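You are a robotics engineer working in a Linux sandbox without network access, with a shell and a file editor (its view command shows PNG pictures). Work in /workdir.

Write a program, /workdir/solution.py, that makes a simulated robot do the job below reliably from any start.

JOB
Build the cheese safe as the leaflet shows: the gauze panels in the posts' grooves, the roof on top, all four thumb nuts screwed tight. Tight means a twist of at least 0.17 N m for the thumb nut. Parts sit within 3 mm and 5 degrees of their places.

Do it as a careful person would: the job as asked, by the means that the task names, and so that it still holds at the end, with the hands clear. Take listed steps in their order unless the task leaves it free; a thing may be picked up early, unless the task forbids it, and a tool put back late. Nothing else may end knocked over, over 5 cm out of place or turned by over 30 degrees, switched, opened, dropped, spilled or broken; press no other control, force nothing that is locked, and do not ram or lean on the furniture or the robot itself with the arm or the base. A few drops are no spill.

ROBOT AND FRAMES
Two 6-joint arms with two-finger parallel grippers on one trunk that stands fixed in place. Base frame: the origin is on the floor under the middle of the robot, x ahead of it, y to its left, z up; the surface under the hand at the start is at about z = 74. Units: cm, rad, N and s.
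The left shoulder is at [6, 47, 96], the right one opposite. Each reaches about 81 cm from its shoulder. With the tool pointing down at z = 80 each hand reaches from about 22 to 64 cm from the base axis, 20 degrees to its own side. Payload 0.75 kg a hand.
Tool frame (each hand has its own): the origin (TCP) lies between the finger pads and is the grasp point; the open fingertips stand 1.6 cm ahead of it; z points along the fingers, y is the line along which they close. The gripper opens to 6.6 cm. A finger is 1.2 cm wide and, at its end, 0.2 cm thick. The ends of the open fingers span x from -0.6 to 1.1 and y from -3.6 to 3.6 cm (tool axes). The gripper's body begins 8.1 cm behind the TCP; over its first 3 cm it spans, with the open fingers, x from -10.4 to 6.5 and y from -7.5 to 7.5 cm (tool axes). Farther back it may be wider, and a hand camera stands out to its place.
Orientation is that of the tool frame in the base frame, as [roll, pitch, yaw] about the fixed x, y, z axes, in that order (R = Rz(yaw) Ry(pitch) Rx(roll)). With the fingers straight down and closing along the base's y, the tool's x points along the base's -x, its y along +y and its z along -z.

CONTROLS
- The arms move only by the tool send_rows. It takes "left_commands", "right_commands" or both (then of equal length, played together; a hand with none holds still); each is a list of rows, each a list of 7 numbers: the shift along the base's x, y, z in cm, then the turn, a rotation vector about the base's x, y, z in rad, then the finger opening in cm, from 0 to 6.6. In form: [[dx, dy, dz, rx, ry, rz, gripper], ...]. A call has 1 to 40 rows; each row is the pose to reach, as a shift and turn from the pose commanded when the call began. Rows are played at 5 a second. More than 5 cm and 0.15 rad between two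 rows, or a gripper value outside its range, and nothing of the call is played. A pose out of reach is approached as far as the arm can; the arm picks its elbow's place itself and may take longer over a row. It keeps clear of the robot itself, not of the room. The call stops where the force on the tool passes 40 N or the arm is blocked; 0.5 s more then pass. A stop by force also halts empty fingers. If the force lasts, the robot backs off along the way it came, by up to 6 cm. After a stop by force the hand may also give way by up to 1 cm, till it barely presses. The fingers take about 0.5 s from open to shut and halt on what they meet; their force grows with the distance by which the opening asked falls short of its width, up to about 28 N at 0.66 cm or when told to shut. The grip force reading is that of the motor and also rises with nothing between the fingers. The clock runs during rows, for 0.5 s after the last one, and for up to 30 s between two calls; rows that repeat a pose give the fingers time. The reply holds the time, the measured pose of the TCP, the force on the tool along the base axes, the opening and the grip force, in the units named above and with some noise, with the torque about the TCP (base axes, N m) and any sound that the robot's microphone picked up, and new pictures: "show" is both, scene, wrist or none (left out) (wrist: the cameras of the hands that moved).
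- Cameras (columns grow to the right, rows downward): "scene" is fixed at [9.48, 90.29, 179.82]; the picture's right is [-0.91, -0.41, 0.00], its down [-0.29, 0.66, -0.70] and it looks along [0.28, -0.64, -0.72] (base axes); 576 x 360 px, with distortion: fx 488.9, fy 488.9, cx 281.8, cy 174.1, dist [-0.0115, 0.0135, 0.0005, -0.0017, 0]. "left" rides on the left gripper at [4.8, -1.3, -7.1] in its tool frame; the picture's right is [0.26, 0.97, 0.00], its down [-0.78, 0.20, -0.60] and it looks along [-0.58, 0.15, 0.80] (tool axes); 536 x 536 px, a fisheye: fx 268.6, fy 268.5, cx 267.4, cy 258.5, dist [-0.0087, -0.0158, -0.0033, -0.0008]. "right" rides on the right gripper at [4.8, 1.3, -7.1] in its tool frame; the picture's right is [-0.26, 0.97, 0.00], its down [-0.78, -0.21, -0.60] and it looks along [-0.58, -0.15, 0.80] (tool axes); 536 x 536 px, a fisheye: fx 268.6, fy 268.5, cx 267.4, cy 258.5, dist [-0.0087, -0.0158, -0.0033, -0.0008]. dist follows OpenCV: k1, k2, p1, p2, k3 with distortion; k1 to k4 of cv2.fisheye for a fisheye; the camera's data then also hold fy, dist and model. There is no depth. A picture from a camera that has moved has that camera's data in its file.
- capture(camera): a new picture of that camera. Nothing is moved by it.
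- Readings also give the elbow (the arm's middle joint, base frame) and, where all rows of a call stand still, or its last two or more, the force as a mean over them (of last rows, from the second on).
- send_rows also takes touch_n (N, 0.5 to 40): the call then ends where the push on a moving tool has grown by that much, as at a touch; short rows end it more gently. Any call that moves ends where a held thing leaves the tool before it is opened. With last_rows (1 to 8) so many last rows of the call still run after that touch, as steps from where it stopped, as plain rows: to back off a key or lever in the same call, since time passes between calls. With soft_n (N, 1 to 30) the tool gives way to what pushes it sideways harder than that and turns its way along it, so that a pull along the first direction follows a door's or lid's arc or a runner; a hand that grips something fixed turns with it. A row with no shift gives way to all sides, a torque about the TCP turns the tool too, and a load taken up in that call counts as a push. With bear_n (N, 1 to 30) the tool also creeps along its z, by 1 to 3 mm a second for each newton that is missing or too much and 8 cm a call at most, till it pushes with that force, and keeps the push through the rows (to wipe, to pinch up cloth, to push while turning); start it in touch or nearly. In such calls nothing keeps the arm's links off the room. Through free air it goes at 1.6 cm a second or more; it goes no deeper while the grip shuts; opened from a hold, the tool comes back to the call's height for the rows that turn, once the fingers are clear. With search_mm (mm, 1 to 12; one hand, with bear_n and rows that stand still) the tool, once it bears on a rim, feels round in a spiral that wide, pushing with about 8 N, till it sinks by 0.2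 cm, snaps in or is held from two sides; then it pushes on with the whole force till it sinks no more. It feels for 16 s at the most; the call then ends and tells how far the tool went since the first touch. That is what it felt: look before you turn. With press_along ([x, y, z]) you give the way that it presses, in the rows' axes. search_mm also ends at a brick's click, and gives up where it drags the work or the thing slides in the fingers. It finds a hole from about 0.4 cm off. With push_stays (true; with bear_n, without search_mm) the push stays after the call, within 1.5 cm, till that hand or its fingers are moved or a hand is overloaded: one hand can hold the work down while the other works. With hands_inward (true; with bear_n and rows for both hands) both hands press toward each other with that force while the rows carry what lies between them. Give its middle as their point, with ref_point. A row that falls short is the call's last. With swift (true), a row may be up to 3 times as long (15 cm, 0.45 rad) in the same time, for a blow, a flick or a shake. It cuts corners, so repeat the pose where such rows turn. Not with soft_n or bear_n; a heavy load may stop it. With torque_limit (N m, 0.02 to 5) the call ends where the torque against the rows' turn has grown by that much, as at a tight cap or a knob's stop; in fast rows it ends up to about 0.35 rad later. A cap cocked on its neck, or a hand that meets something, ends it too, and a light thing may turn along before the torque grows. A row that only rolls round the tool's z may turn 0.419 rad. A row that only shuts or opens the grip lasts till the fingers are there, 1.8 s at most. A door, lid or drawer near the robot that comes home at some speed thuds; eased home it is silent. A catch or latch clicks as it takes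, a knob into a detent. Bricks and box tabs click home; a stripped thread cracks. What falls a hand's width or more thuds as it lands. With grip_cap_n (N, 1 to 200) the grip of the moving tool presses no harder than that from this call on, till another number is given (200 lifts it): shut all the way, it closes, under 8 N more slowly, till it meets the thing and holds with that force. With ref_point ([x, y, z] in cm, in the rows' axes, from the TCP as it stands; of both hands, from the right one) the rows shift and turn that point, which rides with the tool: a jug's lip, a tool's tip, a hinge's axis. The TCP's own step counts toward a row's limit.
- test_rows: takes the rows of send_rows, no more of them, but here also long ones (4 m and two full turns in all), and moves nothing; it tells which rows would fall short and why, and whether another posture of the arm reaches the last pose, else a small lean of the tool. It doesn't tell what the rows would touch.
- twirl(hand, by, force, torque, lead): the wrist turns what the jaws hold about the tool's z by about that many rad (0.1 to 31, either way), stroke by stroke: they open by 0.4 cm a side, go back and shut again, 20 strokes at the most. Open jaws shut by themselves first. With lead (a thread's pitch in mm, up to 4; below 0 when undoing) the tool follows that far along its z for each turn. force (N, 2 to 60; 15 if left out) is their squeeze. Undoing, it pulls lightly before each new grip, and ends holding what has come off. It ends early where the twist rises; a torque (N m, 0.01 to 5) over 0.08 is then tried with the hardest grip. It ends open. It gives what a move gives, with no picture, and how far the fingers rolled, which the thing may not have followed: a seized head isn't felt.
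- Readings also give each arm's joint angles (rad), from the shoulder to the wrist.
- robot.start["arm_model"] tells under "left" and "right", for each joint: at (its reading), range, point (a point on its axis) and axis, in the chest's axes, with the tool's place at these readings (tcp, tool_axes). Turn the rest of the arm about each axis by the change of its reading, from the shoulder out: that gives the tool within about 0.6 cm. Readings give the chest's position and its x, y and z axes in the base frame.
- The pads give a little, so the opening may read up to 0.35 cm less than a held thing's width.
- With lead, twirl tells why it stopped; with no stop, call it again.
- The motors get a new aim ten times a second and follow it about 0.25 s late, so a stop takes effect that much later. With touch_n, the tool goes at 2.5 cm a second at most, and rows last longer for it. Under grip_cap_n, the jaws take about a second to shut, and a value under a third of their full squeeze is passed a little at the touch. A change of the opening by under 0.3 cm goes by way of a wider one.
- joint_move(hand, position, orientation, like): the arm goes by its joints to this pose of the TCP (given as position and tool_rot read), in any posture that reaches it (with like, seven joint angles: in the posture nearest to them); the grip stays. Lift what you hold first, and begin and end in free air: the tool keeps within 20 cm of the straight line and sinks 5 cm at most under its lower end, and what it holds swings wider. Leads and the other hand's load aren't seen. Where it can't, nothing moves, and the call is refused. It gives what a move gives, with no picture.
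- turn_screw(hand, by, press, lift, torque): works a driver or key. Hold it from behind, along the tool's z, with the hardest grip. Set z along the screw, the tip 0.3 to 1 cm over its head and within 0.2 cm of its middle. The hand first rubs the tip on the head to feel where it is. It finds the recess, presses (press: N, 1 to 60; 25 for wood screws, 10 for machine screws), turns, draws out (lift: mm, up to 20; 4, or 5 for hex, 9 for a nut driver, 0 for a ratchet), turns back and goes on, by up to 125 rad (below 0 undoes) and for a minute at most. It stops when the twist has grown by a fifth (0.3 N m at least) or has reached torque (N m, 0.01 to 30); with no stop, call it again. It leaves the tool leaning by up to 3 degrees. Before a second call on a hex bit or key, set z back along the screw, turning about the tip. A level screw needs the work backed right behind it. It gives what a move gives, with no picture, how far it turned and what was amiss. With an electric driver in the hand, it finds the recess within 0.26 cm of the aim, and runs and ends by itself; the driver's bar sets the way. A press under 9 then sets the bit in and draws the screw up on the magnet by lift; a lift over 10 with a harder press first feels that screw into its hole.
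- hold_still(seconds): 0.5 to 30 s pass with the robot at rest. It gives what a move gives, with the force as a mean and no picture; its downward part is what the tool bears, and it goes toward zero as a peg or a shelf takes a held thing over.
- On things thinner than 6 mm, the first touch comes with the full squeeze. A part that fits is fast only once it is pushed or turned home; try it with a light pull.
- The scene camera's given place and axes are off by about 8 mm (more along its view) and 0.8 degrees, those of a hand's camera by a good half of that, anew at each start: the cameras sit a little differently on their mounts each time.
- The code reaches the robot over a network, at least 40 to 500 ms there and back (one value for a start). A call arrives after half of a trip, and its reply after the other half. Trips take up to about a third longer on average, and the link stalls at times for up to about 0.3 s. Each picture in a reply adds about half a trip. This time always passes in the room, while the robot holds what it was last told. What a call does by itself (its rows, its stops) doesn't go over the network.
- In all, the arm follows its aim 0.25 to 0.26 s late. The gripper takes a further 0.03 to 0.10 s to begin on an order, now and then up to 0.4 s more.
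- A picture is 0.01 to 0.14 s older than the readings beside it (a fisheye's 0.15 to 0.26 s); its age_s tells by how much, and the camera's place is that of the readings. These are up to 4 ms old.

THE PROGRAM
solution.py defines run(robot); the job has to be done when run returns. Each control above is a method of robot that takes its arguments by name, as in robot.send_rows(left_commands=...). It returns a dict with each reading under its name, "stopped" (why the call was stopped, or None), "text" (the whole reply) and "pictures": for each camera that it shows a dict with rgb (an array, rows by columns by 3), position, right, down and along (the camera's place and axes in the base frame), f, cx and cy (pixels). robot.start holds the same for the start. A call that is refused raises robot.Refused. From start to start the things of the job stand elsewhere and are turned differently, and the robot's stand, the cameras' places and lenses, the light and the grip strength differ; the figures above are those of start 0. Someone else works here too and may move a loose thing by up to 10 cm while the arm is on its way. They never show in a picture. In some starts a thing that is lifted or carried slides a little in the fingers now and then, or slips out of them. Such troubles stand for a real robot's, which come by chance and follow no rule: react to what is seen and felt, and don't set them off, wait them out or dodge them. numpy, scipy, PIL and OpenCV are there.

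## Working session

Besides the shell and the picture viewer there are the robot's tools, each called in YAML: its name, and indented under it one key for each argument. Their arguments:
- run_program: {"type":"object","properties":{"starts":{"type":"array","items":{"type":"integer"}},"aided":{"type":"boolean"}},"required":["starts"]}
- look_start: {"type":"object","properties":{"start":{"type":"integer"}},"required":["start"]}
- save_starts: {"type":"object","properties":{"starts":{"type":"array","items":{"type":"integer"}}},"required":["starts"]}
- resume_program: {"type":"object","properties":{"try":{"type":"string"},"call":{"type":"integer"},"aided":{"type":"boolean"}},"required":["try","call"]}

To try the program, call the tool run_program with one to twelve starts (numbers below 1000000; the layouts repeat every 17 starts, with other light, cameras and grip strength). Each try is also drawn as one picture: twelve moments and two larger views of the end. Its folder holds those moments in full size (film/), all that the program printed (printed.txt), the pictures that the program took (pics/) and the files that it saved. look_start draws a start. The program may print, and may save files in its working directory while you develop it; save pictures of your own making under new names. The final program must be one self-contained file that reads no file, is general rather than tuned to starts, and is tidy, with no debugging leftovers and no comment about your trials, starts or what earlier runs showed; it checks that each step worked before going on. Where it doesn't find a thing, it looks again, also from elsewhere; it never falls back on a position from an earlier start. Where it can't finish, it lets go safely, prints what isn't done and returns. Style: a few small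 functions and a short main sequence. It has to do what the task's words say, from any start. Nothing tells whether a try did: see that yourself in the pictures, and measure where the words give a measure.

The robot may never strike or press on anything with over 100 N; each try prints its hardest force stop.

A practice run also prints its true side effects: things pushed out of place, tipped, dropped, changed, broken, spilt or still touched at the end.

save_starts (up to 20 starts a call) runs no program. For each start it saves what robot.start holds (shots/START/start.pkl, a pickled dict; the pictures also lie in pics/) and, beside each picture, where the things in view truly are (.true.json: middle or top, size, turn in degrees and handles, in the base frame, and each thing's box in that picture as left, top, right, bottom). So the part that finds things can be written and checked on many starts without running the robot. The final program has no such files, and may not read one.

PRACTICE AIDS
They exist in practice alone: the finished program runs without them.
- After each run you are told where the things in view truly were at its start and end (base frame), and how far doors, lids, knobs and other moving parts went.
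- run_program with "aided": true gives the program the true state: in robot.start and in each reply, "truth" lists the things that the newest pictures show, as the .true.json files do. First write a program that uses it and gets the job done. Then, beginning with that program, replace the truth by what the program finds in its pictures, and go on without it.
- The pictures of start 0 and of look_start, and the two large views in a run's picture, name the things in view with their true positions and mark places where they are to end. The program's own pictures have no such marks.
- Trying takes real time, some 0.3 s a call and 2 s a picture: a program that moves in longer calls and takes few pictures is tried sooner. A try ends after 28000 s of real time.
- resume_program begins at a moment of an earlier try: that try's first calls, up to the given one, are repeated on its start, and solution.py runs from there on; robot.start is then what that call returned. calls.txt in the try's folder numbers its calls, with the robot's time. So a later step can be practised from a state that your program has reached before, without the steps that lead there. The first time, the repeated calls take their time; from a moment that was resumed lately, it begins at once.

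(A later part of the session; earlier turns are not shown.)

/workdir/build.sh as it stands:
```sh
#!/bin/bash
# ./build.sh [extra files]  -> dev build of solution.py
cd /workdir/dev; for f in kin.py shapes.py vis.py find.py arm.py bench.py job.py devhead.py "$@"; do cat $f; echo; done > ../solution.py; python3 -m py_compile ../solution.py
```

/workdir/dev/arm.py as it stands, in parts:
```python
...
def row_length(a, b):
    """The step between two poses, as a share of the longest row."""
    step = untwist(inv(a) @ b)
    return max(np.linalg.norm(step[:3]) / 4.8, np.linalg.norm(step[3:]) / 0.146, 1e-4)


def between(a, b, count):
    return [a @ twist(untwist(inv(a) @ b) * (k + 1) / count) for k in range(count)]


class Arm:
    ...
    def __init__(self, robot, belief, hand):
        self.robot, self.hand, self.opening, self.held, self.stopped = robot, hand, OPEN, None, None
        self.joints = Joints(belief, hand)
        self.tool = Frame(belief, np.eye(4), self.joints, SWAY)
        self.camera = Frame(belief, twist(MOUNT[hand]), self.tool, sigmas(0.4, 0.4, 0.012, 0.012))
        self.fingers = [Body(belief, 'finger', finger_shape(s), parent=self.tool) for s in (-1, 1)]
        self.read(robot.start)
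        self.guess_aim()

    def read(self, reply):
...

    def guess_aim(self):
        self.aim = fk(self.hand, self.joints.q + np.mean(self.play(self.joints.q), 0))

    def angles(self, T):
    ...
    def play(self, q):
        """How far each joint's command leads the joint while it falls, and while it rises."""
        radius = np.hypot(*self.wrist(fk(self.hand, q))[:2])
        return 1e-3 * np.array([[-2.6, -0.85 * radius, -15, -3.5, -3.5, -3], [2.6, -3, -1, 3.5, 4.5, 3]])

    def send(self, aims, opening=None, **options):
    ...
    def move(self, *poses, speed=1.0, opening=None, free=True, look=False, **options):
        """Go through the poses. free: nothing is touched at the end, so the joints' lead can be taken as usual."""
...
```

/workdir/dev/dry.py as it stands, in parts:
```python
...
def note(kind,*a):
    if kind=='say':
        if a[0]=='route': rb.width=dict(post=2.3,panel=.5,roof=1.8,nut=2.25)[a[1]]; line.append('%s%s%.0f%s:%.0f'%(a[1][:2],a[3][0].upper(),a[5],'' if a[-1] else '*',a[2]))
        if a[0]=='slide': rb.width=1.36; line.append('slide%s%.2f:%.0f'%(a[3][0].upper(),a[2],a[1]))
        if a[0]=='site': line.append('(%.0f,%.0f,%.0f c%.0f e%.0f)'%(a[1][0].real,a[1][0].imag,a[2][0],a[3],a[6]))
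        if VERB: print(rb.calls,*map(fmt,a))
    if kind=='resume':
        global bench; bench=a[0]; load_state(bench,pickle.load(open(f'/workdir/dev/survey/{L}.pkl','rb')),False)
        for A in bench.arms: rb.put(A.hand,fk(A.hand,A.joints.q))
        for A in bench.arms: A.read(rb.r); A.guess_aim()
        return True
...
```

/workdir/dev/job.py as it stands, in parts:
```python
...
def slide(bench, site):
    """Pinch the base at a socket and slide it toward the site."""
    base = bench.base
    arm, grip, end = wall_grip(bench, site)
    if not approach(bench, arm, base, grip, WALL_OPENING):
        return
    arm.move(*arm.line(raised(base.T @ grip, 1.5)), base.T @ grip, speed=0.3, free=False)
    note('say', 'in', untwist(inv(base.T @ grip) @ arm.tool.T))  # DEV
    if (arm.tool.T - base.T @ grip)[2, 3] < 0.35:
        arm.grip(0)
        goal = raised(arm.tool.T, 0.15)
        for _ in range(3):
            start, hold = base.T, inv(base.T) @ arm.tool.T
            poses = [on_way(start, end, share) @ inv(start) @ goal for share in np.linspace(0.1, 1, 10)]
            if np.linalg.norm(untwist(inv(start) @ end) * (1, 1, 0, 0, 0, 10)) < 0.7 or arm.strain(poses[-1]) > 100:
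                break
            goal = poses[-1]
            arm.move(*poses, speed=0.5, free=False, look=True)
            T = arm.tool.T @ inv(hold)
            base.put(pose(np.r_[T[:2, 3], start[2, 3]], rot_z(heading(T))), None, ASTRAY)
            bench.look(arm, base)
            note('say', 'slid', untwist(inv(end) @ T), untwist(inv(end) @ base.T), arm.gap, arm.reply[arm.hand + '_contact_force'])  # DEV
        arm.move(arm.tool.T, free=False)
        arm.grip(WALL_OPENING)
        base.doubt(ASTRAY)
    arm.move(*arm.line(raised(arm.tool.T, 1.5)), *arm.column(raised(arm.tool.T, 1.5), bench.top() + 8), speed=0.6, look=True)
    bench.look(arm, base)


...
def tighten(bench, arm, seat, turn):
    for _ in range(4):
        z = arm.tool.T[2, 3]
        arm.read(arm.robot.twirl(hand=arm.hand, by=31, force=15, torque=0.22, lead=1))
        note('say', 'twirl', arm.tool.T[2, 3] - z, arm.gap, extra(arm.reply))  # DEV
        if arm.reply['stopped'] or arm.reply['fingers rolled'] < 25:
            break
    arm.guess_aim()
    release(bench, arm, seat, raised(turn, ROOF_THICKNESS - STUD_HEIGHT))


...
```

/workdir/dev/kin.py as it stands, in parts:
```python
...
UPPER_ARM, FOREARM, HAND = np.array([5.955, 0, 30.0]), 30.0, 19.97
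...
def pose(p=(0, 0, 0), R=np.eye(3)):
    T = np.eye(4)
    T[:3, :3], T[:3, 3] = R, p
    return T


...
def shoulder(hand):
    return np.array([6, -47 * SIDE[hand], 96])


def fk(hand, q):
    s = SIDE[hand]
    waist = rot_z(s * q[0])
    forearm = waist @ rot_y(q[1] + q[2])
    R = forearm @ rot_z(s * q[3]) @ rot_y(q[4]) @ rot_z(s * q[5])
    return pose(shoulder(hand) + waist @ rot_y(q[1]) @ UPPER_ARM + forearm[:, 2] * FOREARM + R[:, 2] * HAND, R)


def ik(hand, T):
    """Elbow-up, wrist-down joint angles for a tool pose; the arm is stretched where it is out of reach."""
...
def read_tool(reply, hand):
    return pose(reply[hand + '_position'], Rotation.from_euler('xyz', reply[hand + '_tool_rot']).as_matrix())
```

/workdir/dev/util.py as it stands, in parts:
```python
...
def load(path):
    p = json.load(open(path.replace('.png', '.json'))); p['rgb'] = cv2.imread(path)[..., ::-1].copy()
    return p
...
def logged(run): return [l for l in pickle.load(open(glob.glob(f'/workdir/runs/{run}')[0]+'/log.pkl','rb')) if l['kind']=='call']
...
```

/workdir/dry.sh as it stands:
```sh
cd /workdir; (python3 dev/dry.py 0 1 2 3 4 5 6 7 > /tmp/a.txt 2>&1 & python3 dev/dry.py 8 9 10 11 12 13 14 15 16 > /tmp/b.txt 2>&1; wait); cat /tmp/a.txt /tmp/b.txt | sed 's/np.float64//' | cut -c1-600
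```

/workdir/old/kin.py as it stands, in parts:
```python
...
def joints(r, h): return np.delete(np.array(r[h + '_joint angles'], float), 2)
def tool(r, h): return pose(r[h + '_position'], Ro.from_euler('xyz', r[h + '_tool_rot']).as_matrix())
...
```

```bash
cd /workdir && python3 - <<'EOF'
s=open('dev/arm.py').read()
s=s.replace('''    def guess_aim(self):
        self.aim = fk(self.hand, self.joints.q + np.mean(self.play(self.joints.q), 0))
''','''    def neutral(self):
        """The command that keeps the arm where it is without a push."""
        return fk(self.hand, self.joints.q + np.mean(self.play(self.joints.q), 0))

    def ease(self):
        self.send(between(self.aim, self.neutral(), 2 + int(row_length(self.aim, self.neutral()))))
''').replace("self.guess_aim()","self.aim = self.neutral()")
open('dev/arm.py','w').write(s)
s=open('dev/job.py').read()
s=s.replace("arm.move(arm.tool.T, free=False)","arm.ease()").replace("arm.guess_aim()","arm.aim = arm.neutral()")
open('dev/job.py','w').write(s)
s=open('dev/dry.py').read()
s=s.replace("A.guess_aim()","A.aim=A.neutral()")
open('dev/dry.py','w').write(s)
EOF
bash dry.sh | cut -c1-330; ./build.sh
```

```text
0 (39,14,78 c46 e30) slideL0.00:1 (39,14,78 c44 e30) poL12:4 poL12:4 poL24:5 poL36:9 paL0:1 paL0:1 paL0:1 paL0:1 roR40:23 nuR40*:48 nuL0:17 nuR30*:27 nuL0:7 nuR30*:29 nuL0:7 nuR30*:27 nuL0:7 | t428 c163 v54 ((1.1), 'hand right c94 nut') 5s
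1 (33,6,72 c10 e21) slideR0.00:0 (33,6,72 c9 e21) poL24:5 poL0:1 poL0:1 poL0:0 paL10:2 paL10:2 paL0:1 paL0:1 roR20:3 nuR0:7 nuR40*:41 nuL0:7 nuR15*:23 nuL0:7 nuR15*:23 nuL0:7 | t396 c153 v51 ((1.7), 'hand left c61 None') 5s
2 (31,7,-96 c13 e21) slideL0.00:0 (31,7,-96 c11 e21) poL12:2 poL0:1 poL0:1 poL0:1 paL10:2 paL0:1 paL0:1 paL0:1 roR20:3 nuR0:8 nuR0:7 nuR0*:23 nuL0:7 nuR0*:23 nuL0:7 | t388 c143 v48 ((1.8), 'hand left c4 None') 4s
3 (34,6,74 c22 e26) slideR0.00:0 (34,6,74 c21 e26) poL24:5 poL0:1 poL0:1 poL0:0 paL10:3 paL10:2 paL0:1 paL0:1 roR20:3 nuR15*:31 nuR0:14 nuR0:12 nuR15*:23 nuL0:7 nuR15*:23 nuL0:7 | t400 c152 v51 ((1.7), 'hand left c61 None') 4s
4 (34,7,-105 c18 e25) slideL0.00:0 (34,7,-105 c17 e25) poL12:16 poL12:5 poL12:4 poL24:4 paL10:2 paL10:2 paL0:1 paL0:1 roR20:3 nuR30*:39 nuR0:18 nuR40*:44 nuL0:7 nuR30*:31 nuL0:7 nuR15*:23 nuL0:7 | t428 c162 v54 ((1.7), 'hand left c61 None') 5s
5 (34,5,82 c73 e26) slideR0.00:0 (34,5,82 c77 e26) poL24*:23 poR0:1 poL24*:23 poL0:1 poL36:18 poL36:29 paL20:7 paL10:2 paL0:1 paL0:1 roR20:3 nuR40*:43 nuR0:7 nuR30*:28 nuR0:7 nuR0*:22 nuL0:7 nuR0*:22 nuL0:7 | t450 c179 v60 ((0.8), 'hand left c53 post') 6s
6 (38,5,80 c232 e30) slideR0.00:1 (38,6,80 c142 e30) slideR0.00:0 (38,6,80 c142 e30) poL12*:21 poR12:2 poL36:15 poL24:7 poL36:9 paL20:7 paL10:9 paL0:1 paL0:1 roR30:7 nuR0:25 nuR0:21 nuR30*:28 nuL0:7 nuR30*:27 nuL0:7 | t416 c161 v54 ((1.0), 'hand left c70 None') 5s
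7 (34,14,-91 c24 e26) nuR15:3 (34,14,-91 c24 e26) slideL0.00:0 (34,14,-91 c23 e26) poL0:1 poL0:1 poL12:3 poL12:1 paL0:1 paL0:1 paL0:1 paL0:1 roR40:11 nuR30*:28 nuL0:7 nuR30*:29 nuL0:7 nuL15*:27 nuL0:7 nuR30*:27 nuL0:7 | t449 c169 v57 ((1.8), 'hand right c97 None') 6s
8 (33,7,-111 c11 e21) slideL0.00:1 (33,7,-111 c10 e21) poL24:5 poL0:1 poL0:1 poL0:0 paL10:2 paL10:2 paL0:1 paL0:1 roR20:3 nuR30*:37 nuR0:16 nuL30*:28 nuL0:7 nuL0:19 nuR30*:27 nuL0:7 | t411 c151 v51 ((1.7), 'hand left c51 None') 5s
9 (32,8,76 c16 e21) slideL0.00:1 (31,8,76 c13 e21) poL12:2 poL0:1 poL0:1 poL0:0 paL0:1 paL0:1 paL0:1 paL0:1 roR20:3 nuR30*:44 nuR0:23 nuR30*:28 nuL0:7 nuR30*:27 nuL0:7 nuR15*:23 nuL0:7 | t414 c161 v54 ((1.8), 'hand right c93 None') 5s
10 (34,7,74 c16 e24) slideL0.00:0 (34,7,74 c15 e24) poL12:14 poL12:2 poL12:4 poL24:4 paL10:2 paL10:2 paL0:1 paL0:1 roR20:3 nuR30*:36 nuR0:15 nuR0:7 nuR15*:25 nuL0:7 nuR40*:33 nuL0:7 | t385 c151 v51 ((1.7), 'hand left c61 None') 4s
Not done: the nut cannot be reached
11 (31,9,64 c17 e21) slideR0.00:1 (31,9,64 c15 e21) poL12:2 poL0:1 poL0:1 poL0:0 paL0:1 paL10:6 paL0:1 paL0:1 roR20:4 nuR40*:38 nuL0:12 nuL15*:135 | t293 c110 v36 ((1.8), 'hand right c94 None') 4s
12 (34,6,75 c20 e26) slideL0.00:0 (34,6,75 c19 e26) poL24:11 poL0:1 poL0:2 poL12:1 paL10:3 paL10:2 paL0:1 paL0:1 roR20:3 nuR0:8 nuR0:8 nuR15*:23 nuL0:7 nuR40*:41 nuL0:7 | t373 c144 v48 ((0.9), 'hand left c10 None') 5s
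13 (33,7,74 c11 e21) slideR0.00:0 (33,7,74 c9 e21) poL12:5 poL0:1 poL0:1 poL12:2 paL10:2 paL10:2 paL0:1 paL0:1 roR20:3 nuR0:8 nuR0:7 nuR15*:23 nuL0:7 nuR15*:23 nuL0:7 | t370 c144 v48 ((1.7), 'hand left c62 None') 4s
14 (33,7,-108 c10 e21) slideR0.00:8 (33,7,-108 c9 e21) poL24:5 poL0:1 poL0:1 poL0:0 paL10:1 paL10:2 paL0:1 paL0:1 roR20:3 nuR30*:36 nuR0:15 nuR0:7 nuL30*:34 nuL0:7 nuR15*:23 nuL0:7 | t391 c152 v51 ((1.3), 'hand left c121 nut') 5s
15 (38,6,77 c110 e30) slideR0.00:1 (38,6,77 c109 e30) poL24*:23 poR12:1 poL24*:23 poL0:1 poL24:7 poL24:7 paL20:6 paL10:10 paL0:1 paL0:1 roR20:6 nuR0:17 nuR0:7 nuR15*:23 nuL0:7 nuR15*:23 nuL0:7 | t423 c163 v54 ((1.0), 'hand left c72 None') 6s
16 (33,13,91 c24 e26) slideL0.00:0 (33,13,91 c22 e26) poL0:1 poL0:1 poL0:0 poL12:2 paL0:1 paL0:1 paL0:1 paL0:1 roR40:11 nuR30*:29 nuL0:8 nuR30*:32 nuL0:7 nuR30*:27 nuL0:7 nuR40*:34 nuL0:7 | t430 c162 v54 ((1.8), 'hand right c88 None') 5s
```

run_program:
  starts: [52]
  aided: true

```text
start 52: the program ran to its end; ended at 354 s after 111 calls; force stops 0; side effects: cs roof is still touched; picture: runs/017_start52/film.png
truly, at the start (base frame, cm): cheese safe base middle [36.6, 3.5, 75.0], turned -128.0 degrees; corner post middle [51.5, 40.9, 81.0], turned -98.0 degrees; corner post middle [50.7, 35.5, 81.0], turned -98.0 degrees; corner post middle [49.9, 30.0, 81.0], turned -98.0 degrees; corner post middle [49.1, 24.6, 81.0], turned -98.0 degrees; short gauze panel middle [23.8, 34.9, 79.3], turned -101.0 degrees; long gauze panel middle [28.5, 34.0, 79.3], turned -101.0 degrees; short gauze panel middle [33.2, 33.1, 79.3], turned -101.0 degrees; long gauze panel middle [37.9, 32.2, 79.3], turned -101.0 degrees; cheese safe roof middle [37.0, -29.9, 75.9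], turned -80.0 degrees; thumb nut middle [31.8, -50.8, 74.6], turned 3.0 degrees; thumb nut middle [42.4, -13.5, 74.6], turned 29.0 degrees; thumb nut middle [54.0, 0.6, 74.6], turned -80.0 degrees; thumb nut middle [53.9, -21.3, 74.6], turned -25.0 degrees; panel holder middle [30.9, 33.6, 75.1], turned -101.0 degrees; post holder middle [50.3, 32.8, 75.0], turned -98.0 degrees
truly, at the end (base frame, cm): cheese safe base middle [33.3, 6.8, 75.0], turned -112.0 degrees; corner post middle [42.5, 12.3, 81.0], turned 158.0 degrees; corner post middle [30.5, 17.1, 81.0], turned -112.0 degrees; corner post middle [24.1, 1.3, 81.0], turned -22.0 degrees; corner post middle [36.2, -3.5, 81.0], turned 68.0 degrees; short gauze panel middle [30.1, -1.1, 80.8], turned -22.0 degrees; long gauze panel middle [39.3, 4.5, 80.8], turned -112.0 degrees; short gauze panel middle [36.2, 14.3, 81.8], turned 69.0 degrees; long gauze panel middle [27.4, 9.3, 80.8], turned -112.0 degrees; cheese safe roof middle [26.7, -44.9, 100.7], turned 180.0 degrees; thumb nut middle [42.4, -13.5, 74.6], turned 29.0 degrees; thumb nut middle [54.0, 0.6, 74.6], turned -80.0 degrees; thumb nut middle [53.9, -21.3, 74.6], turned -25.0 degrees; panel holder middle [30.9, 33.6, 75.1], turned -101.0 degrees; post holder middle [50.3, 32.8, 75.0], turned -98.0 degrees
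Not done: the roof does not go into its place
calls 111 clock 354 real 569 in calls 530
```

```bash
cd /workdir && sed -n '/site/,$p' runs/017_start52/trace.txt | sed 's/panel holder/PH/g; s/post holder/OH/g; s/panel/pa/g; s/post/po/g' | cut -c1-230
```

```text
c8 t39 site [32.44+6.51j] [72.16] 9.79 562.77 edge 21.00 [0. 0. 0. 0.] [0.04 0.   0.   0.05]
c8 t39 slide 0.16 0.00 right [-8.24 -8.02  0.77]
c9 t45   view r fing 1.00 (base:0.97/354) (roof:0.64/109) (nut:0.67/52)
c10 t48 in [0.02 0.06 0.10|3 6 -3]
c12 t53   view r fing 0.68 (base:0.66/249) LOST() LOST() (nut:0.53/59)
c12 t53 slid [-0.08 -0.81 -0.15|-5 10 -29] [0.60 -1.68 -0.00|-0 -0 -134] 1.46 [-10.5, -19.6, 3.3]
c13 t56   view r fing 0.58 (base:0.70/284) (OH:0.86/22 po:1.00/6) LOST() (nut:0.61/31)
c13 t56 slid [0.14 -0.23 0.05|0 -4 -14] [0.68 -0.97 -0.00|0 -0 -98] 1.57 [-7.4, -16.1, 1.5]
c14 t59   view r fing 0.59 (base:0.71/295) (OH:0.81/16 po:0.00/1 po:0.00/1 po:0.00/1) LOST() (nut:0.73/22)
c14 t59 slid [0.12 -0.02 0.10|9 -2 -8] [0.34 -0.18 -0.01|0 -0 -27] 1.63 [-9.7, -17.4, 1.6]
c17 t66   view r fing 0.81 (base:0.84/269) (OH:0.67/91 po:0.46/50 po:0.41/37 po:0.33/33 po:0.58/60) (roof:0.86/59) (nut:0.74/39)
c17 t66 site [32.66+6.68j] [70.5] 9.23 9.23 edge 21.00 [0. 0. 0. 0.] [0.15 0.   0.   0.  ]
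c17 t66 STATE 17
c17 t66 route po 4.76 left lean 24.00 [35.95 -3.5  75.98] True
c19 t76   view l fing 0.94 LOST() (OH:0.99/135 po:0.40/50 po:0.69/65 po:0.79/94 po:0.72/207) (PH:0.77/163 pa:0.55/44 pa:0.67/100 pa:0.69/52 pa:0.83/106)
c21 t81 pick po left [-0.09 -0.02 0.14|-0 -0 -0] 2.28
c24 t92   view l fing 0.95 (base:1.00/161) LOST() (po:0.73/286) (roof:0.42/33) (nut:0.85/41)
c24 t92 over po [-0.09 -0.03 2.75|-6 -10 -9] in hand [3.88 0.08 7.70|3061 9 -663] 2.28
c25 t96 probe [0.06 -0.04 0.33|-4 -1 -1] [-1.2, 0.9, 3.6]
c26 t98 down [-0.17 -0.15 0.01|-6 10 1] [7.0, -7.8, 10.0]
c28 t101   view l fing 0.91 (base:0.98/141 po:0.73/202) LOST() (roof:0.87/169) (nut:0.61/41)
c28 t101 placed [-0.01 -0.05 -0.00|-3 -3 6] 0.73 202
c28 t101 STATE 28
c28 t101 route po 0.81 left lean 0.00 [41.73 12.61 75.98] True
c29 t110   view l fing 1.00 LOST() (OH:1.00/77 po:0.64/205 po:0.52/103 po:0.55/53) (PH:0.96/112 pa:0.00/1 pa:0.63/49 pa:0.88/48 pa:0.90/103)
c31 t114 pick po left [-0.03 0.01 0.02|-2 -0 -5] 2.33
c33 t122   view l fing 1.00 (base:0.97/192 po:0.61/59) (OH:0.96/128 po:0.79/24 po:0.70/53) (PH:0.81/107 pa:0.62/39) (po:0.60/304)
c33 t122 over po [0.12 0.18 2.87|12 -2 -10] in hand [0.32 -0.04 8.61|-3135 -3 2] 2.33
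c34 t126 probe [-0.14 -0.00 0.37|1 8 3] [0.3, -0.2, 4.3]
c35 t127 down [-0.15 0.05 0.01|3 8 4] [6.2, -5.6, 12.5]
c37 t131   view l fing 0.99 (base:0.98/191 po:0.50/208 po:0.62/74) (OH:0.96/133 po:0.68/66 po:0.60/55) (PH:0.98/108 pa:0.58/65)
c37 t131 placed [-0.03 0.05 0.01|3 5 -2] 0.50 208
c37 t131 STATE 37
c37 t131 route po 0.88 left lean 0.00 [23.83  0.91 75.98] True
c38 t136   view l fing 0.96 (base:0.87/54 po:0.70/37 po:0.57/7) (OH:0.98/123 po:0.45/110 po:0.60/151) (PH:1.00/83 pa:0.78/9 pa:0.67/75)
c40 t140 pick po left [-0.11 -0.01 -0.08|-4 -6 -2] 2.34
c42 t148   view l fing 0.98 (base:0.73/267 po:0.67/123) (PH:0.99/76 pa:0.62/13 pa:0.68/22 pa:0.83/53) (po:0.50/253) LOST()
c42 t148 over po [0.04 -0.02 2.93|4 -5 -1] in hand [0.42 0.01 8.68|-1 -3137 -1] 2.34
c43 t152 probe [-0.00 0.06 0.32|1 5 -1] [2.3, -3.3, 4.2]
c44 t153 down [-0.01 0.02 -0.06|-2 3 -2] [2.4, -3.8, 11.9]
c46 t157   view l fing 1.00 (base:0.79/292 po:0.38/150 po:0.72/113) (PH:0.98/82 pa:0.60/30 pa:0.77/35 pa:0.81/77) LOST()
c46 t157 placed [-0.01 0.01 -0.01|-3 -2 2] 0.38 150
c46 t157 STATE 46
c46 t157 route po 0.29 left lean 0.00 [29.61 16.89 75.98] True
c47 t162   view l fing 1.00 LOST() (OH:0.74/225 po:0.31/169) (PH:0.95/83 pa:0.58/19)
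c49 t166 pick po left [-0.01 -0.15 0.12|2 5 -4] 2.32
c51 t173   view l fing 0.95 (base:0.69/224 po:0.59/120 po:0.49/39) LOST() (PH:0.98/126 pa:0.52/21 pa:0.88/98 pa:0.74/157 pa:0.85/68) (po:0.56/264)
c51 t173 over po [0.17 -0.23 3.15|-13 4 -15] in hand [0.38 0.08 8.47|2223 -2203 6] 2.32
c52 t176 probe [-0.03 0.84 1.18|22 -6 6] [3.6, -3.7, 19.3]
c53 t178   view l fing 0.96 (base:0.71/230 po:0.60/112 po:0.43/30) LOST() (PH:0.99/115 pa:0.20/5 pa:0.51/87 pa:0.74/149 pa:0.85/80) (po:0.60/267)
c53 t178 over po [-0.02 0.32 2.88|-45 14 14] in hand [0.80 0.21 8.31|2175 -2173 -44] 2.32
c54 t182 probe [-0.12 0.15 0.57|7 -1 5] [2.0, -0.8, 4.8]
c55 t184 down [-0.07 0.17 0.02|9 1 3] [2.1, -1.8, 13.2]
c57 t188   view l fing 0.98 (base:0.75/268 po:0.67/120 po:0.41/162 po:0.59/46) LOST() (PH:0.98/129 pa:0.59/17 pa:0.49/100 pa:0.80/161 pa:0.86/104)
c57 t188 placed [-0.04 0.01 0.01|-1 -2 1] 0.41 162
c57 t188 STATE 57
c57 t188 STATE 57
c57 t188 route pa 1.54 left lean 10.00 [30.02 -1.29 75.98] True
c58 t193   view l fing 0.57 (base:0.64/100 po:0.62/58) (OH:1.00/31) (PH:0.97/109 pa:0.60/268 pa:0.56/194 pa:0.69/144 pa:0.78/122)
c60 t198 pick pa left [0.02 0.04 0.06|-3 -2 -4] 0.50
c62 t205   view l fing 0.91 (base:0.99/207 po:0.59/61 po:0.52/85 po:0.62/45 po:0.65/40) (OH:0.97/106) (PH:0.94/36 pa:0.50/4 pa:0.73/49) (pa:0.61/309) (roof:1.00/103)
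c62 t205 over pa [-0.00 -0.12 11.13|8 3 -3] in hand [1.48 0.01 8.96|1 -2966 4] 0.50
c63 t208 probe [0.06 0.16 8.74|-1 -4 4] [-0.5, 4.4, 1.9]
c64 t211 down [0.12 -0.08 -0.03|-5 -9 -1] [4.0, -9.0, 10.7]
c66 t214   view l fing 1.00 (base:0.99/255 po:0.47/32 po:0.38/50 po:0.62/82 po:0.83/168 pa:0.76/194) (OH:1.00/94) (PH:0.97/33 pa:0.62/24) (roof:0.99/69)
c66 t214 placed [0.01 -0.04 0.00|-0 1 -0] 0.76 194
c66 t214 STATE 66
c66 t214 route pa 1.65 left lean 10.00 [38.97  4.53 75.97] True
c67 t220   view l fing 0.89 (base:0.68/111 po:0.53/101 po:0.60/63 pa:0.53/57) (OH:0.99/69) (PH:0.98/98 pa:0.51/299 pa:0.58/163 pa:0.64/157)
c69 t224 pick pa left [-0.10 0.09 -0.07|1 -7 1] 0.48
c71 t230   view l fing 0.79 (base:0.98/135 po:0.34/91 po:0.40/5 po:0.82/49 po:0.50/24 pa:0.74/66) LOST() LOST() (pa:0.65/293) LOST()
c71 t230 over pa [0.22 -0.01 12.25|16 -6 5] in hand [1.58 0.03 9.15|-1 -2961 4] 0.48
c72 t234 probe [-0.10 -0.02 7.99|-15 1 2] [2.4, -3.9, 4.9]
c73 t237 down [0.17 0.24 -0.27|-6 -7 -2] [9.0, -6.7, 17.0]
c75 t241   view l fing 0.64 (base:0.98/213 po:0.23/123 po:0.00/1 po:0.76/157 pa:0.67/12 pa:0.85/249) LOST() LOST() (roof:0.97/76)
c75 t241 placed [0.01 -0.02 -0.00|1 -1 2] 0.85 249
c75 t241 STATE 75
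c75 t241 route pa 0.71 left lean 0.00 [35.76 14.74 75.98] True
c76 t246   view l fing 0.95 (base:0.69/107 po:0.48/108 po:0.62/26 po:0.60/43 pa:0.66/87 pa:0.43/21) (OH:0.99/126) (PH:0.99/106 pa:0.51/272 pa:0.72/170)
c78 t250 pick pa left [-0.05 0.07 -0.02|2 -0 -2] 0.48
c80 t257   view l fing 0.85 (base:0.99/141 po:0.45/22 po:0.59/82 po:0.31/39 po:0.59/37 pa:0.85/140 pa:0.67/51) (OH:0.95/93) (PH:0.99/130 pa:0.62/177) (pa:0.73/287)
c80 t257 over pa [-0.13 -0.15 11.38|1 11 -5] in hand [0.04 0.03 9.18|3 -3133 7] 0.48
c81 t260 probe [0.17 0.20 9.25|1 -12 6] [1.6, -2.3, 7.6]
c82 t264 down [-0.22 -0.27 -0.10|-8 -1 1] [-1.6, 0.5, 10.5]
c84 t267   view l fing 0.68 (base:0.98/170 po:0.60/161 po:0.56/130 po:0.38/16 pa:0.85/68 pa:0.88/8 pa:0.19/267) (OH:0.94/63) (PH:1.00/104 pa:0.62/191)
c84 t267 placed [-0.00 -0.00 -0.00|0 0 -7] 0.19 267
c84 t267 STATE 84
c84 t267 route pa 0.86 left lean 0.00 [27.21  9.22 75.98] True
c85 t273   view l fing 0.89 (base:0.51/41 po:0.00/16 po:0.26/66 pa:0.50/40 pa:0.55/75 pa:0.12/138) (OH:0.99/145) (PH:0.99/124 pa:0.50/303)
c87 t277 pick pa left [0.12 -0.07 -0.07|2 -1 -2] 0.49
c89 t283   view l fing 0.84 (base:0.97/106 po:0.54/126 po:0.41/69 po:0.50/2 pa:1.00/1 pa:0.76/138 pa:0.24/125) LOST() LOST() (pa:0.65/291)
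c89 t283 over pa [0.32 0.01 11.41|4 -14 3] in hand [-0.21 0.03 9.24|1 3134 1] 0.49
c90 t287 probe [0.09 -0.02 9.02|1 -0 -6] [0.2, -2.4, 5.3]
c91 t290 down [-0.01 0.16 -0.10|-0 1 2] [1.2, -3.3, 11.7]
c93 t293   view l fing 0.64 (base:0.99/149 po:0.62/99 po:0.47/182 po:0.80/138 pa:0.88/75 pa:0.97/142 pa:0.19/215 pa:0.62/348) LOST() LOST()
c93 t293 placed [-0.01 0.04 0.00|-1 -0 -3] 0.62 348
c93 t293 STATE 93
c93 t293 STATE 93
c93 t293 route roof 3.30 right lean 20.00 [33.28  6.8  85.77] True
c95 t305   view r fing 0.95 (base:0.74/107 po:0.42/45 po:0.20/15 po:0.63/63 pa:0.70/64 pa:0.41/61 pa:0.09/11 pa:0.88/16) (roof:0.99/132)
c97 t309 pick roof right [0.01 0.01 -0.05|6 -1 1] 1.77
c99 t315   view r fing 1.00 LOST() LOST() LOST() (roof:0.54/74)
c99 t315 over roof [0.30 -0.04 2.60|9 -12 -7] in hand [0.94 0.01 2.74|-3093 -5 539] 1.77
c100 t319 probe [-0.52 0.04 1.98|0 22 -2] [6.1, 14.7, 13.8]
c101 t321   view r fing 0.96 LOST() LOST() LOST() (roof:0.52/75)
c101 t321 over roof [-0.55 0.11 3.07|-6 11 -9] in hand [0.94 0.02 2.72|3092 9 -551] 1.77
c102 t324 probe [-0.46 0.13 1.95|5 27 3] [7.8, 14.3, 14.6]
c103 t326   view r fing 1.00 LOST() LOST() LOST() (roof:0.53/74)
c103 t326 over roof [-0.54 0.19 3.01|11 20 -3] in hand [0.94 0.03 2.71|-3090 -10 559] 1.77
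c104 t330 probe [-0.11 -0.04 1.51|-3 13 5] [0.8, 3.3, 5.1]
c105 t332   view r fing 0.96 LOST() LOST() LOST() (roof:0.59/82)
c105 t332 over roof [-0.18 -0.01 3.13|-3 88 8] in hand [0.85 0.10 2.75|-3109 -5 442] 1.77
c106 t337 probe [-0.32 0.04 1.94|-0 27 4] [7.5, 13.4, 12.6]
c107 t339   view r fing 1.00 LOST() LOST() LOST() (roof:0.61/83)
c107 t339 over roof [-0.22 0.01 3.20|3 18 5] in hand [0.86 0.08 2.73|-3101 -8 456] 1.77
c108 t342 probe [-0.14 -0.14 1.49|1 15 1] [2.8, 5.2, 5.8]
c109 t345   view r fing 1.00 LOST() LOST() LOST() (roof:0.72/83)
c109 t345 over roof [-0.44 -0.09 3.43|-9 94 -0] in hand [0.69 0.05 2.77|3123 11 -339] 1.77
c110 t349 probe [-0.29 0.21 1.97|6 27 1] [2.8, 4.0, 11.7]
```

```bash
cd /workdir && cat > dev/t16.py <<'EOF'
exec(open('/workdir/dev/util.py').read())
C=logged(sys.argv[1]); h=sys.argv[2]
st=pickle.load(open('/workdir/shots/1/start.pkl','rb'))
A=None; prev=None
for i,c in enumerate(C):
    r=c['reply']; q=ik(h,read_tool(r,h))
    if A is None: A=read_tool(r,h); 
    rows=c['kw'].get(h+'_commands')
    if rows and i>0:
        rows=np.array(rows); P=[pose(A[:3,3]+x[:3],Rotation.from_rotvec(x[3:6]).as_matrix()@A[:3,:3]) for x in rows]
        Q=np.array([ik(h,T) for T in [A]+P]); A=P[-1]
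        d=np.diff(Q,axis=0); way=''
        last=[]
        for j in range(6):
            k=np.flatnonzero(abs(d[:,j])>2e-4); t=0
            if len(k):
                s=np.sign(d[k[-1],j])
                for m in k[::-1]:
                    if np.sign(d[m,j])!=s: break
                    t+=d[m,j]
            last.append(t)
        w=np.hypot(*(read_tool(r,h)[:3,3]-HAND*read_tool(r,h)[:3,2]-shoulder(h))[:2])
        print('%3d n%2d r%2.0f z%3.0f'%(i+1,len(rows),w,r[h+'_position'][2]),'lead',' '.join('%4.0f'%v for v in 1e3*(Q[-1]-q)),' lastcmd',' '.join('%5.0f'%v for v in 1e3*np.array(last)),' moved',' '.join('%5.0f'%v for v in 1e3*(q-prev)[:3]))
    prev=q
EOF
python3 dev/t16.py '017*' left
```

```text
  2 n 8 r46 z105 lead    5    8   -5   -4    2   -4  lastcmd    93   222  -354   -16   132  -260  moved    88   214  -349
  3 n11 r50 z104 lead   -3   12  -24   -2   10    8  lastcmd  -218   184  -208  -166  -170   314  moved  -210   140  -166
  4 n22 r32 z104 lead   13  -33   33  -23  -41   13  lastcmd  -360  -663   877  -132   -38 -2251  moved  -375  -618   820
  5 n19 r21 z101 lead    6   -3   15   -5  -17   13  lastcmd  -112  -334   410   107   -58  1622  moved  -105  -364   428
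 19 n19 r52 z 89 lead   -6    2    7   15  -18    2  lastcmd   492  1129    48  -348   -62  2012  moved   505  1134  -985
 20 n 7 r51 z 85 lead   -8    6    4   13  -17   -1  lastcmd    -6    61    59   -10  -115    46  moved    -3    58    62
 21 n 2 r51 z 84 lead   -8    4    1   15  -15   -1  lastcmd     0     0     0     0     0     0  moved     0     2     3
 22 n 6 r51 z 87 lead   -8  -39   -5   19  -12   -7  lastcmd     0   -74   -30     9    57   -25  moved     0   -31   -23
 23 n40 r54 z 88 lead    8   -3   14  -14  -28    5  lastcmd   321   501   222   783  -311 -3263  moved   304   101  -207
 24 n 1 r54 z 88 lead    9   -3   13  -15  -28    6  lastcmd     0     0     0     0     0     0  moved    -0     0     1
 25 n 9 r54 z 85 lead    3    0    5  -13  -20   10  lastcmd   -11    26    37    26   -56   -28  moved    -6    22    44
 26 n 5 r54 z 85 lead    4    6    7  -22  -21   12  lastcmd     0    11     6     5   -16    -8  moved    -1     5     4
 27 n 2 r54 z 84 lead    5   -3    3  -21  -20   12  lastcmd     0     0     0     0     0     0  moved    -1     8     3
 28 n 8 r54 z 90 lead    6  -44   -4  -18  -13   14  lastcmd     0  -114   -80   -31   136    64  moved    -1   -72   -73
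 29 n35 r46 z 90 lead  -10   14   -4   21   -5  -10  lastcmd  -802   142    50   130   -70    -1  moved  -786  -312   488
 30 n 7 r46 z 85 lead   -8   14   -5   21   -5  -21  lastcmd    -3    78    59     7  -134   -20  moved    -5    78    60
 31 n 2 r46 z 85 lead   -8   14   -6   21   -4  -21  lastcmd     0     0     0     0     0     0  moved    -0     0     1
 32 n 6 r46 z 87 lead   -7  -28   -9   20   -6  -19  lastcmd     0   -73   -35    -0    66     1  moved    -1   -31   -33
 33 n27 r50 z 88 lead    3   16  -11   -1    5    6  lastcmd   650   315   287   -15  -368 -1120  moved   640   115  -221
 34 n 9 r50 z 85 lead    3   20  -19   -4   17    5  lastcmd     2    37    21   -18   -56    20  moved     2    34    29
 35 n 5 r50 z 85 lead    3   25  -15    1    8   -0  lastcmd     0    12     7     7   -18    -5  moved    -0     5     3
 36 n 2 r50 z 84 lead    2   18  -16    0    7    0  lastcmd     0     0     0     0     0     0  moved     1     7     0
 37 n 8 r50 z 90 lead    0  -23  -23   -1   11   -1  lastcmd     0  -118   -87     0   159    -1  moved     2   -77   -80
 38 n18 r47 z 90 lead    7   -2   20  -20  -34   14  lastcmd  -390    65   247    -0  -183     1  moved  -396   -88   179
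 39 n 7 r47 z 85 lead   12    5   13  -21  -31   23  lastcmd     8    72    58     8  -130     8  moved     3    64    65
 40 n 2 r47 z 85 lead   11    6   10  -20  -27   22  lastcmd     0     0     0     0     0     0  moved     1    -1     2
 41 n 6 r47 z 87 lead    9  -38    3  -21  -22   19  lastcmd     0   -75   -33     0    62    -1  moved     2   -31   -25
 42 n24 r50 z 88 lead   -3   18  -14   10    6   -8  lastcmd   810   332   291    19  -370    -0  moved   823    74  -161
 43 n 9 r50 z 85 lead   -5   15  -12   12    4   -9  lastcmd    -7    33    31    12   -64    -9  moved    -5    36    29
 44 n 5 r50 z 85 lead   -0   24  -15    4    2   -1  lastcmd     5    11    10    -7   -20     6  moved    -0     2    10
 45 n 2 r49 z 84 lead   -1   21  -22    9   10   -5  lastcmd     0     0     0     0     0     0  moved     1     3     7
 46 n 8 r50 z 91 lead   -4  -25  -16    9    7   -7  lastcmd     0  -119   -84     6   159     1  moved     3   -73   -90
 47 n18 r46 z 90 lead    4   19  -10  -12    6    9  lastcmd  -946   181    49   -22   -69     0  moved  -953   -99   197
 48 n 7 r46 z 85 lead    5   19  -12   -2    5    7  lastcmd    10    76    55     8  -128    11  moved     8    75    58
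 49 n 2 r47 z 85 lead    6   16  -10   -8    3   11  lastcmd     0     0     0     0     0     0  moved    -1     3    -2
 50 n 6 r47 z 87 lead    5  -22  -23   -7   15   10  lastcmd     0   -70   -38     0    69     0  moved     0   -32   -25
 51 n20 r38 z 88 lead    0   24   -9   -0   -2    2  lastcmd   644   186   607    17  -486    -8  moved   649  -247   364
 52 n 9 r38 z 86 lead    3   38   -0    2   -2   -1  lastcmd   -10    45    40    -9   -97    -6  moved   -12    31    31
 53 n 7 r38 z 87 lead   -1  -15  -15    4    2   -9  lastcmd     0   -77   -41     0    61     0  moved     5   -24   -26
 54 n10 r37 z 85 lead    3   24   -8   -2   -1    3  lastcmd    16    58   102   -26  -152    27  moved    11     0    95
 55 n 5 r37 z 84 lead    0   29   -7    9   -6   -7  lastcmd     2    20     6     7   -22    -6  moved     3    12     5
 56 n 2 r37 z 84 lead    0   25  -13    6    7   -6  lastcmd     0     0     0     0     0     0  moved     0     4     6
 57 n 8 r37 z 90 lead    0  -13  -13    2    4   -3  lastcmd     0  -153   -74     2   182    -5  moved    -0  -114   -74
 58 n19 r20 z 89 lead   21   19   20  -21  -52   31  lastcmd  -462    85   665   252  -145 -2020  moved  -483  -482   608
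 59 n 7 r20 z 84 lead   27   26   13  -24  -51   35  lastcmd    13   181    74    55  -243   -77  moved     7   174    81
 60 n 2 r20 z 84 lead   25   26   12  -21  -49   30  lastcmd     0     0     0     0     0     0  moved     2    -0     1
 61 n 6 r20 z 86 lead   25   -2    4  -20  -41   30  lastcmd    -0  -116   -46   -50   137    61  moved    -0   -88   -38
 62 n22 r52 z 96 lead   -1    3    6    4   -6    1  lastcmd   700  1101    82  -336   -78  2284  moved   727   829 -1538
 63 n 8 r51 z 94 lead   -3   11  -12    7    8   -4  lastcmd    -8    49    77    -8   -82    10  moved    -5    -8    95
 64 n11 r51 z 85 lead   -1   19  -11   10    6   -5  lastcmd     5    99   149   -12  -243    33  moved     3    88   148
 65 n 2 r51 z 85 lead   -1   20  -26    9   18   -5  lastcmd     0     0     0     0     0     0  moved     0    -1    15
 66 n 8 r51 z 91 lead   -1  -29  -21    9   12   -8  lastcmd     0  -123   -77    12   144   -26  moved    -0   -75   -77
 67 n19 r25 z 89 lead   15   11   16  -14  -42   19  lastcmd  -766    76  1205   337  -126 -2348  moved  -781  -754  1159
 68 n 7 r25 z 84 lead   18   16   17  -15  -51   20  lastcmd    13   151    66    48  -210   -63  moved     9   146    66
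 69 n 2 r25 z 84 lead   21   16   15  -22  -48   29  lastcmd     0     0     0     0     0     0  moved    -3     0     1
 70 n 6 r25 z 86 lead   16   -9    2  -20  -34   27  lastcmd     0  -104   -43   -33   117    40  moved     4   -78   -29
 71 n18 r51 z 98 lead    9  -28   25  -14  -31   -1  lastcmd   460     1    83     8   -78   -16  moved   468   677 -1411
 72 n10 r52 z 93 lead    9   -2   15  -21  -24    6  lastcmd   -10    71    56     5   -68   -20  moved   -10    46    62
 73 n11 r52 z 85 lead   13   15   18  -24  -34   15  lastcmd     5    97   145    13  -239   -38  moved     0    80   142
 74 n 2 r52 z 84 lead   12    7   -2  -25  -14   14  lastcmd     0     0     0     0     0     0  moved     1     8    20
 75 n 8 r52 z 89 lead   11  -46    7  -23  -20   15  lastcmd     0   -99   -86    -9   147    26  moved     1   -47   -95
 76 n15 r30 z 89 lead   13   12   15  -26  -35   29  lastcmd  -380    67  1104  -179  -406     2  moved  -382  -671  1055
 77 n 7 r31 z 84 lead   17   17   15  -30  -40   38  lastcmd    10   126    54    -4  -176    20  moved     6   122    54
 78 n 2 r31 z 84 lead   17   15   15  -31  -40   38  lastcmd     0     0     0     0     0     0  moved    -0     1     0
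 79 n 6 r31 z 86 lead   16  -14    2  -27  -27   33  lastcmd     0   -93   -40     2   106    -3  moved     1   -63   -27
 80 n22 r44 z 97 lead    3   12    4   -0   -6    7  lastcmd   341   477    65    27   -78  1753  moved   355   240  -730
 81 n 9 r43 z 94 lead   -1   23   -1    1   -3    1  lastcmd    -6    50    65   -10   -89     4  moved    -3     2    70
 82 n12 r43 z 85 lead   -1   28  -14   -7   -0    2  lastcmd     5   139   128     7  -259    -5  moved     5   126   140
 83 n 2 r43 z 85 lead   -1   19  -14    2    1   -1  lastcmd     0     0     0     0     0     0  moved     1     9     1
 84 n 8 r43 z 91 lead   -0  -20  -15    3    6   -0  lastcmd     0  -130   -76     0   169     3  moved    -1   -91   -75
 85 n19 r35 z 89 lead   10    7   17  -24  -33   26  lastcmd  -391    81   438    -8  -256     2  moved  -402  -214   392
 86 n 7 r35 z 84 lead   17   17    9  -28  -34   36  lastcmd    11   110    54    -4  -159    17  moved     4   100    61
 87 n 2 r35 z 84 lead   19   15   11  -29  -37   38  lastcmd     0     0     0     0     0     0  moved    -1     2    -1
 88 n 6 r35 z 86 lead   13  -27    7  -23  -32   25  lastcmd     0   -88   -39     1    97    -2  moved     6   -47   -34
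 89 n16 r43 z 97 lead   12    6   12  -17  -19   18  lastcmd   624   310    66    10   -76   436  moved   625    86  -517
 90 n 9 r43 z 94 lead   11    7   14  -24  -24   19  lastcmd     0    27    46   -15   -62     1  moved     2    26    43
 91 n11 r43 z 85 lead   10   12   12  -26  -29   27  lastcmd    -5   133   129    -3  -261    14  moved    -4   127   131
 92 n 2 r43 z 85 lead    9   10    7  -26  -20   23  lastcmd     0     0     0     0     0     0  moved     1     3     5
 93 n 8 r43 z 91 lead   10  -27   -5  -20   -8   15  lastcmd     0  -126   -90     8   177    -8  moved    -1   -89   -77
 94 n22 r21 z101 lead    7   -3    5   -7  -13   11  lastcmd  -971  -797   -19    22   234   973  moved  -969  -821   568
```

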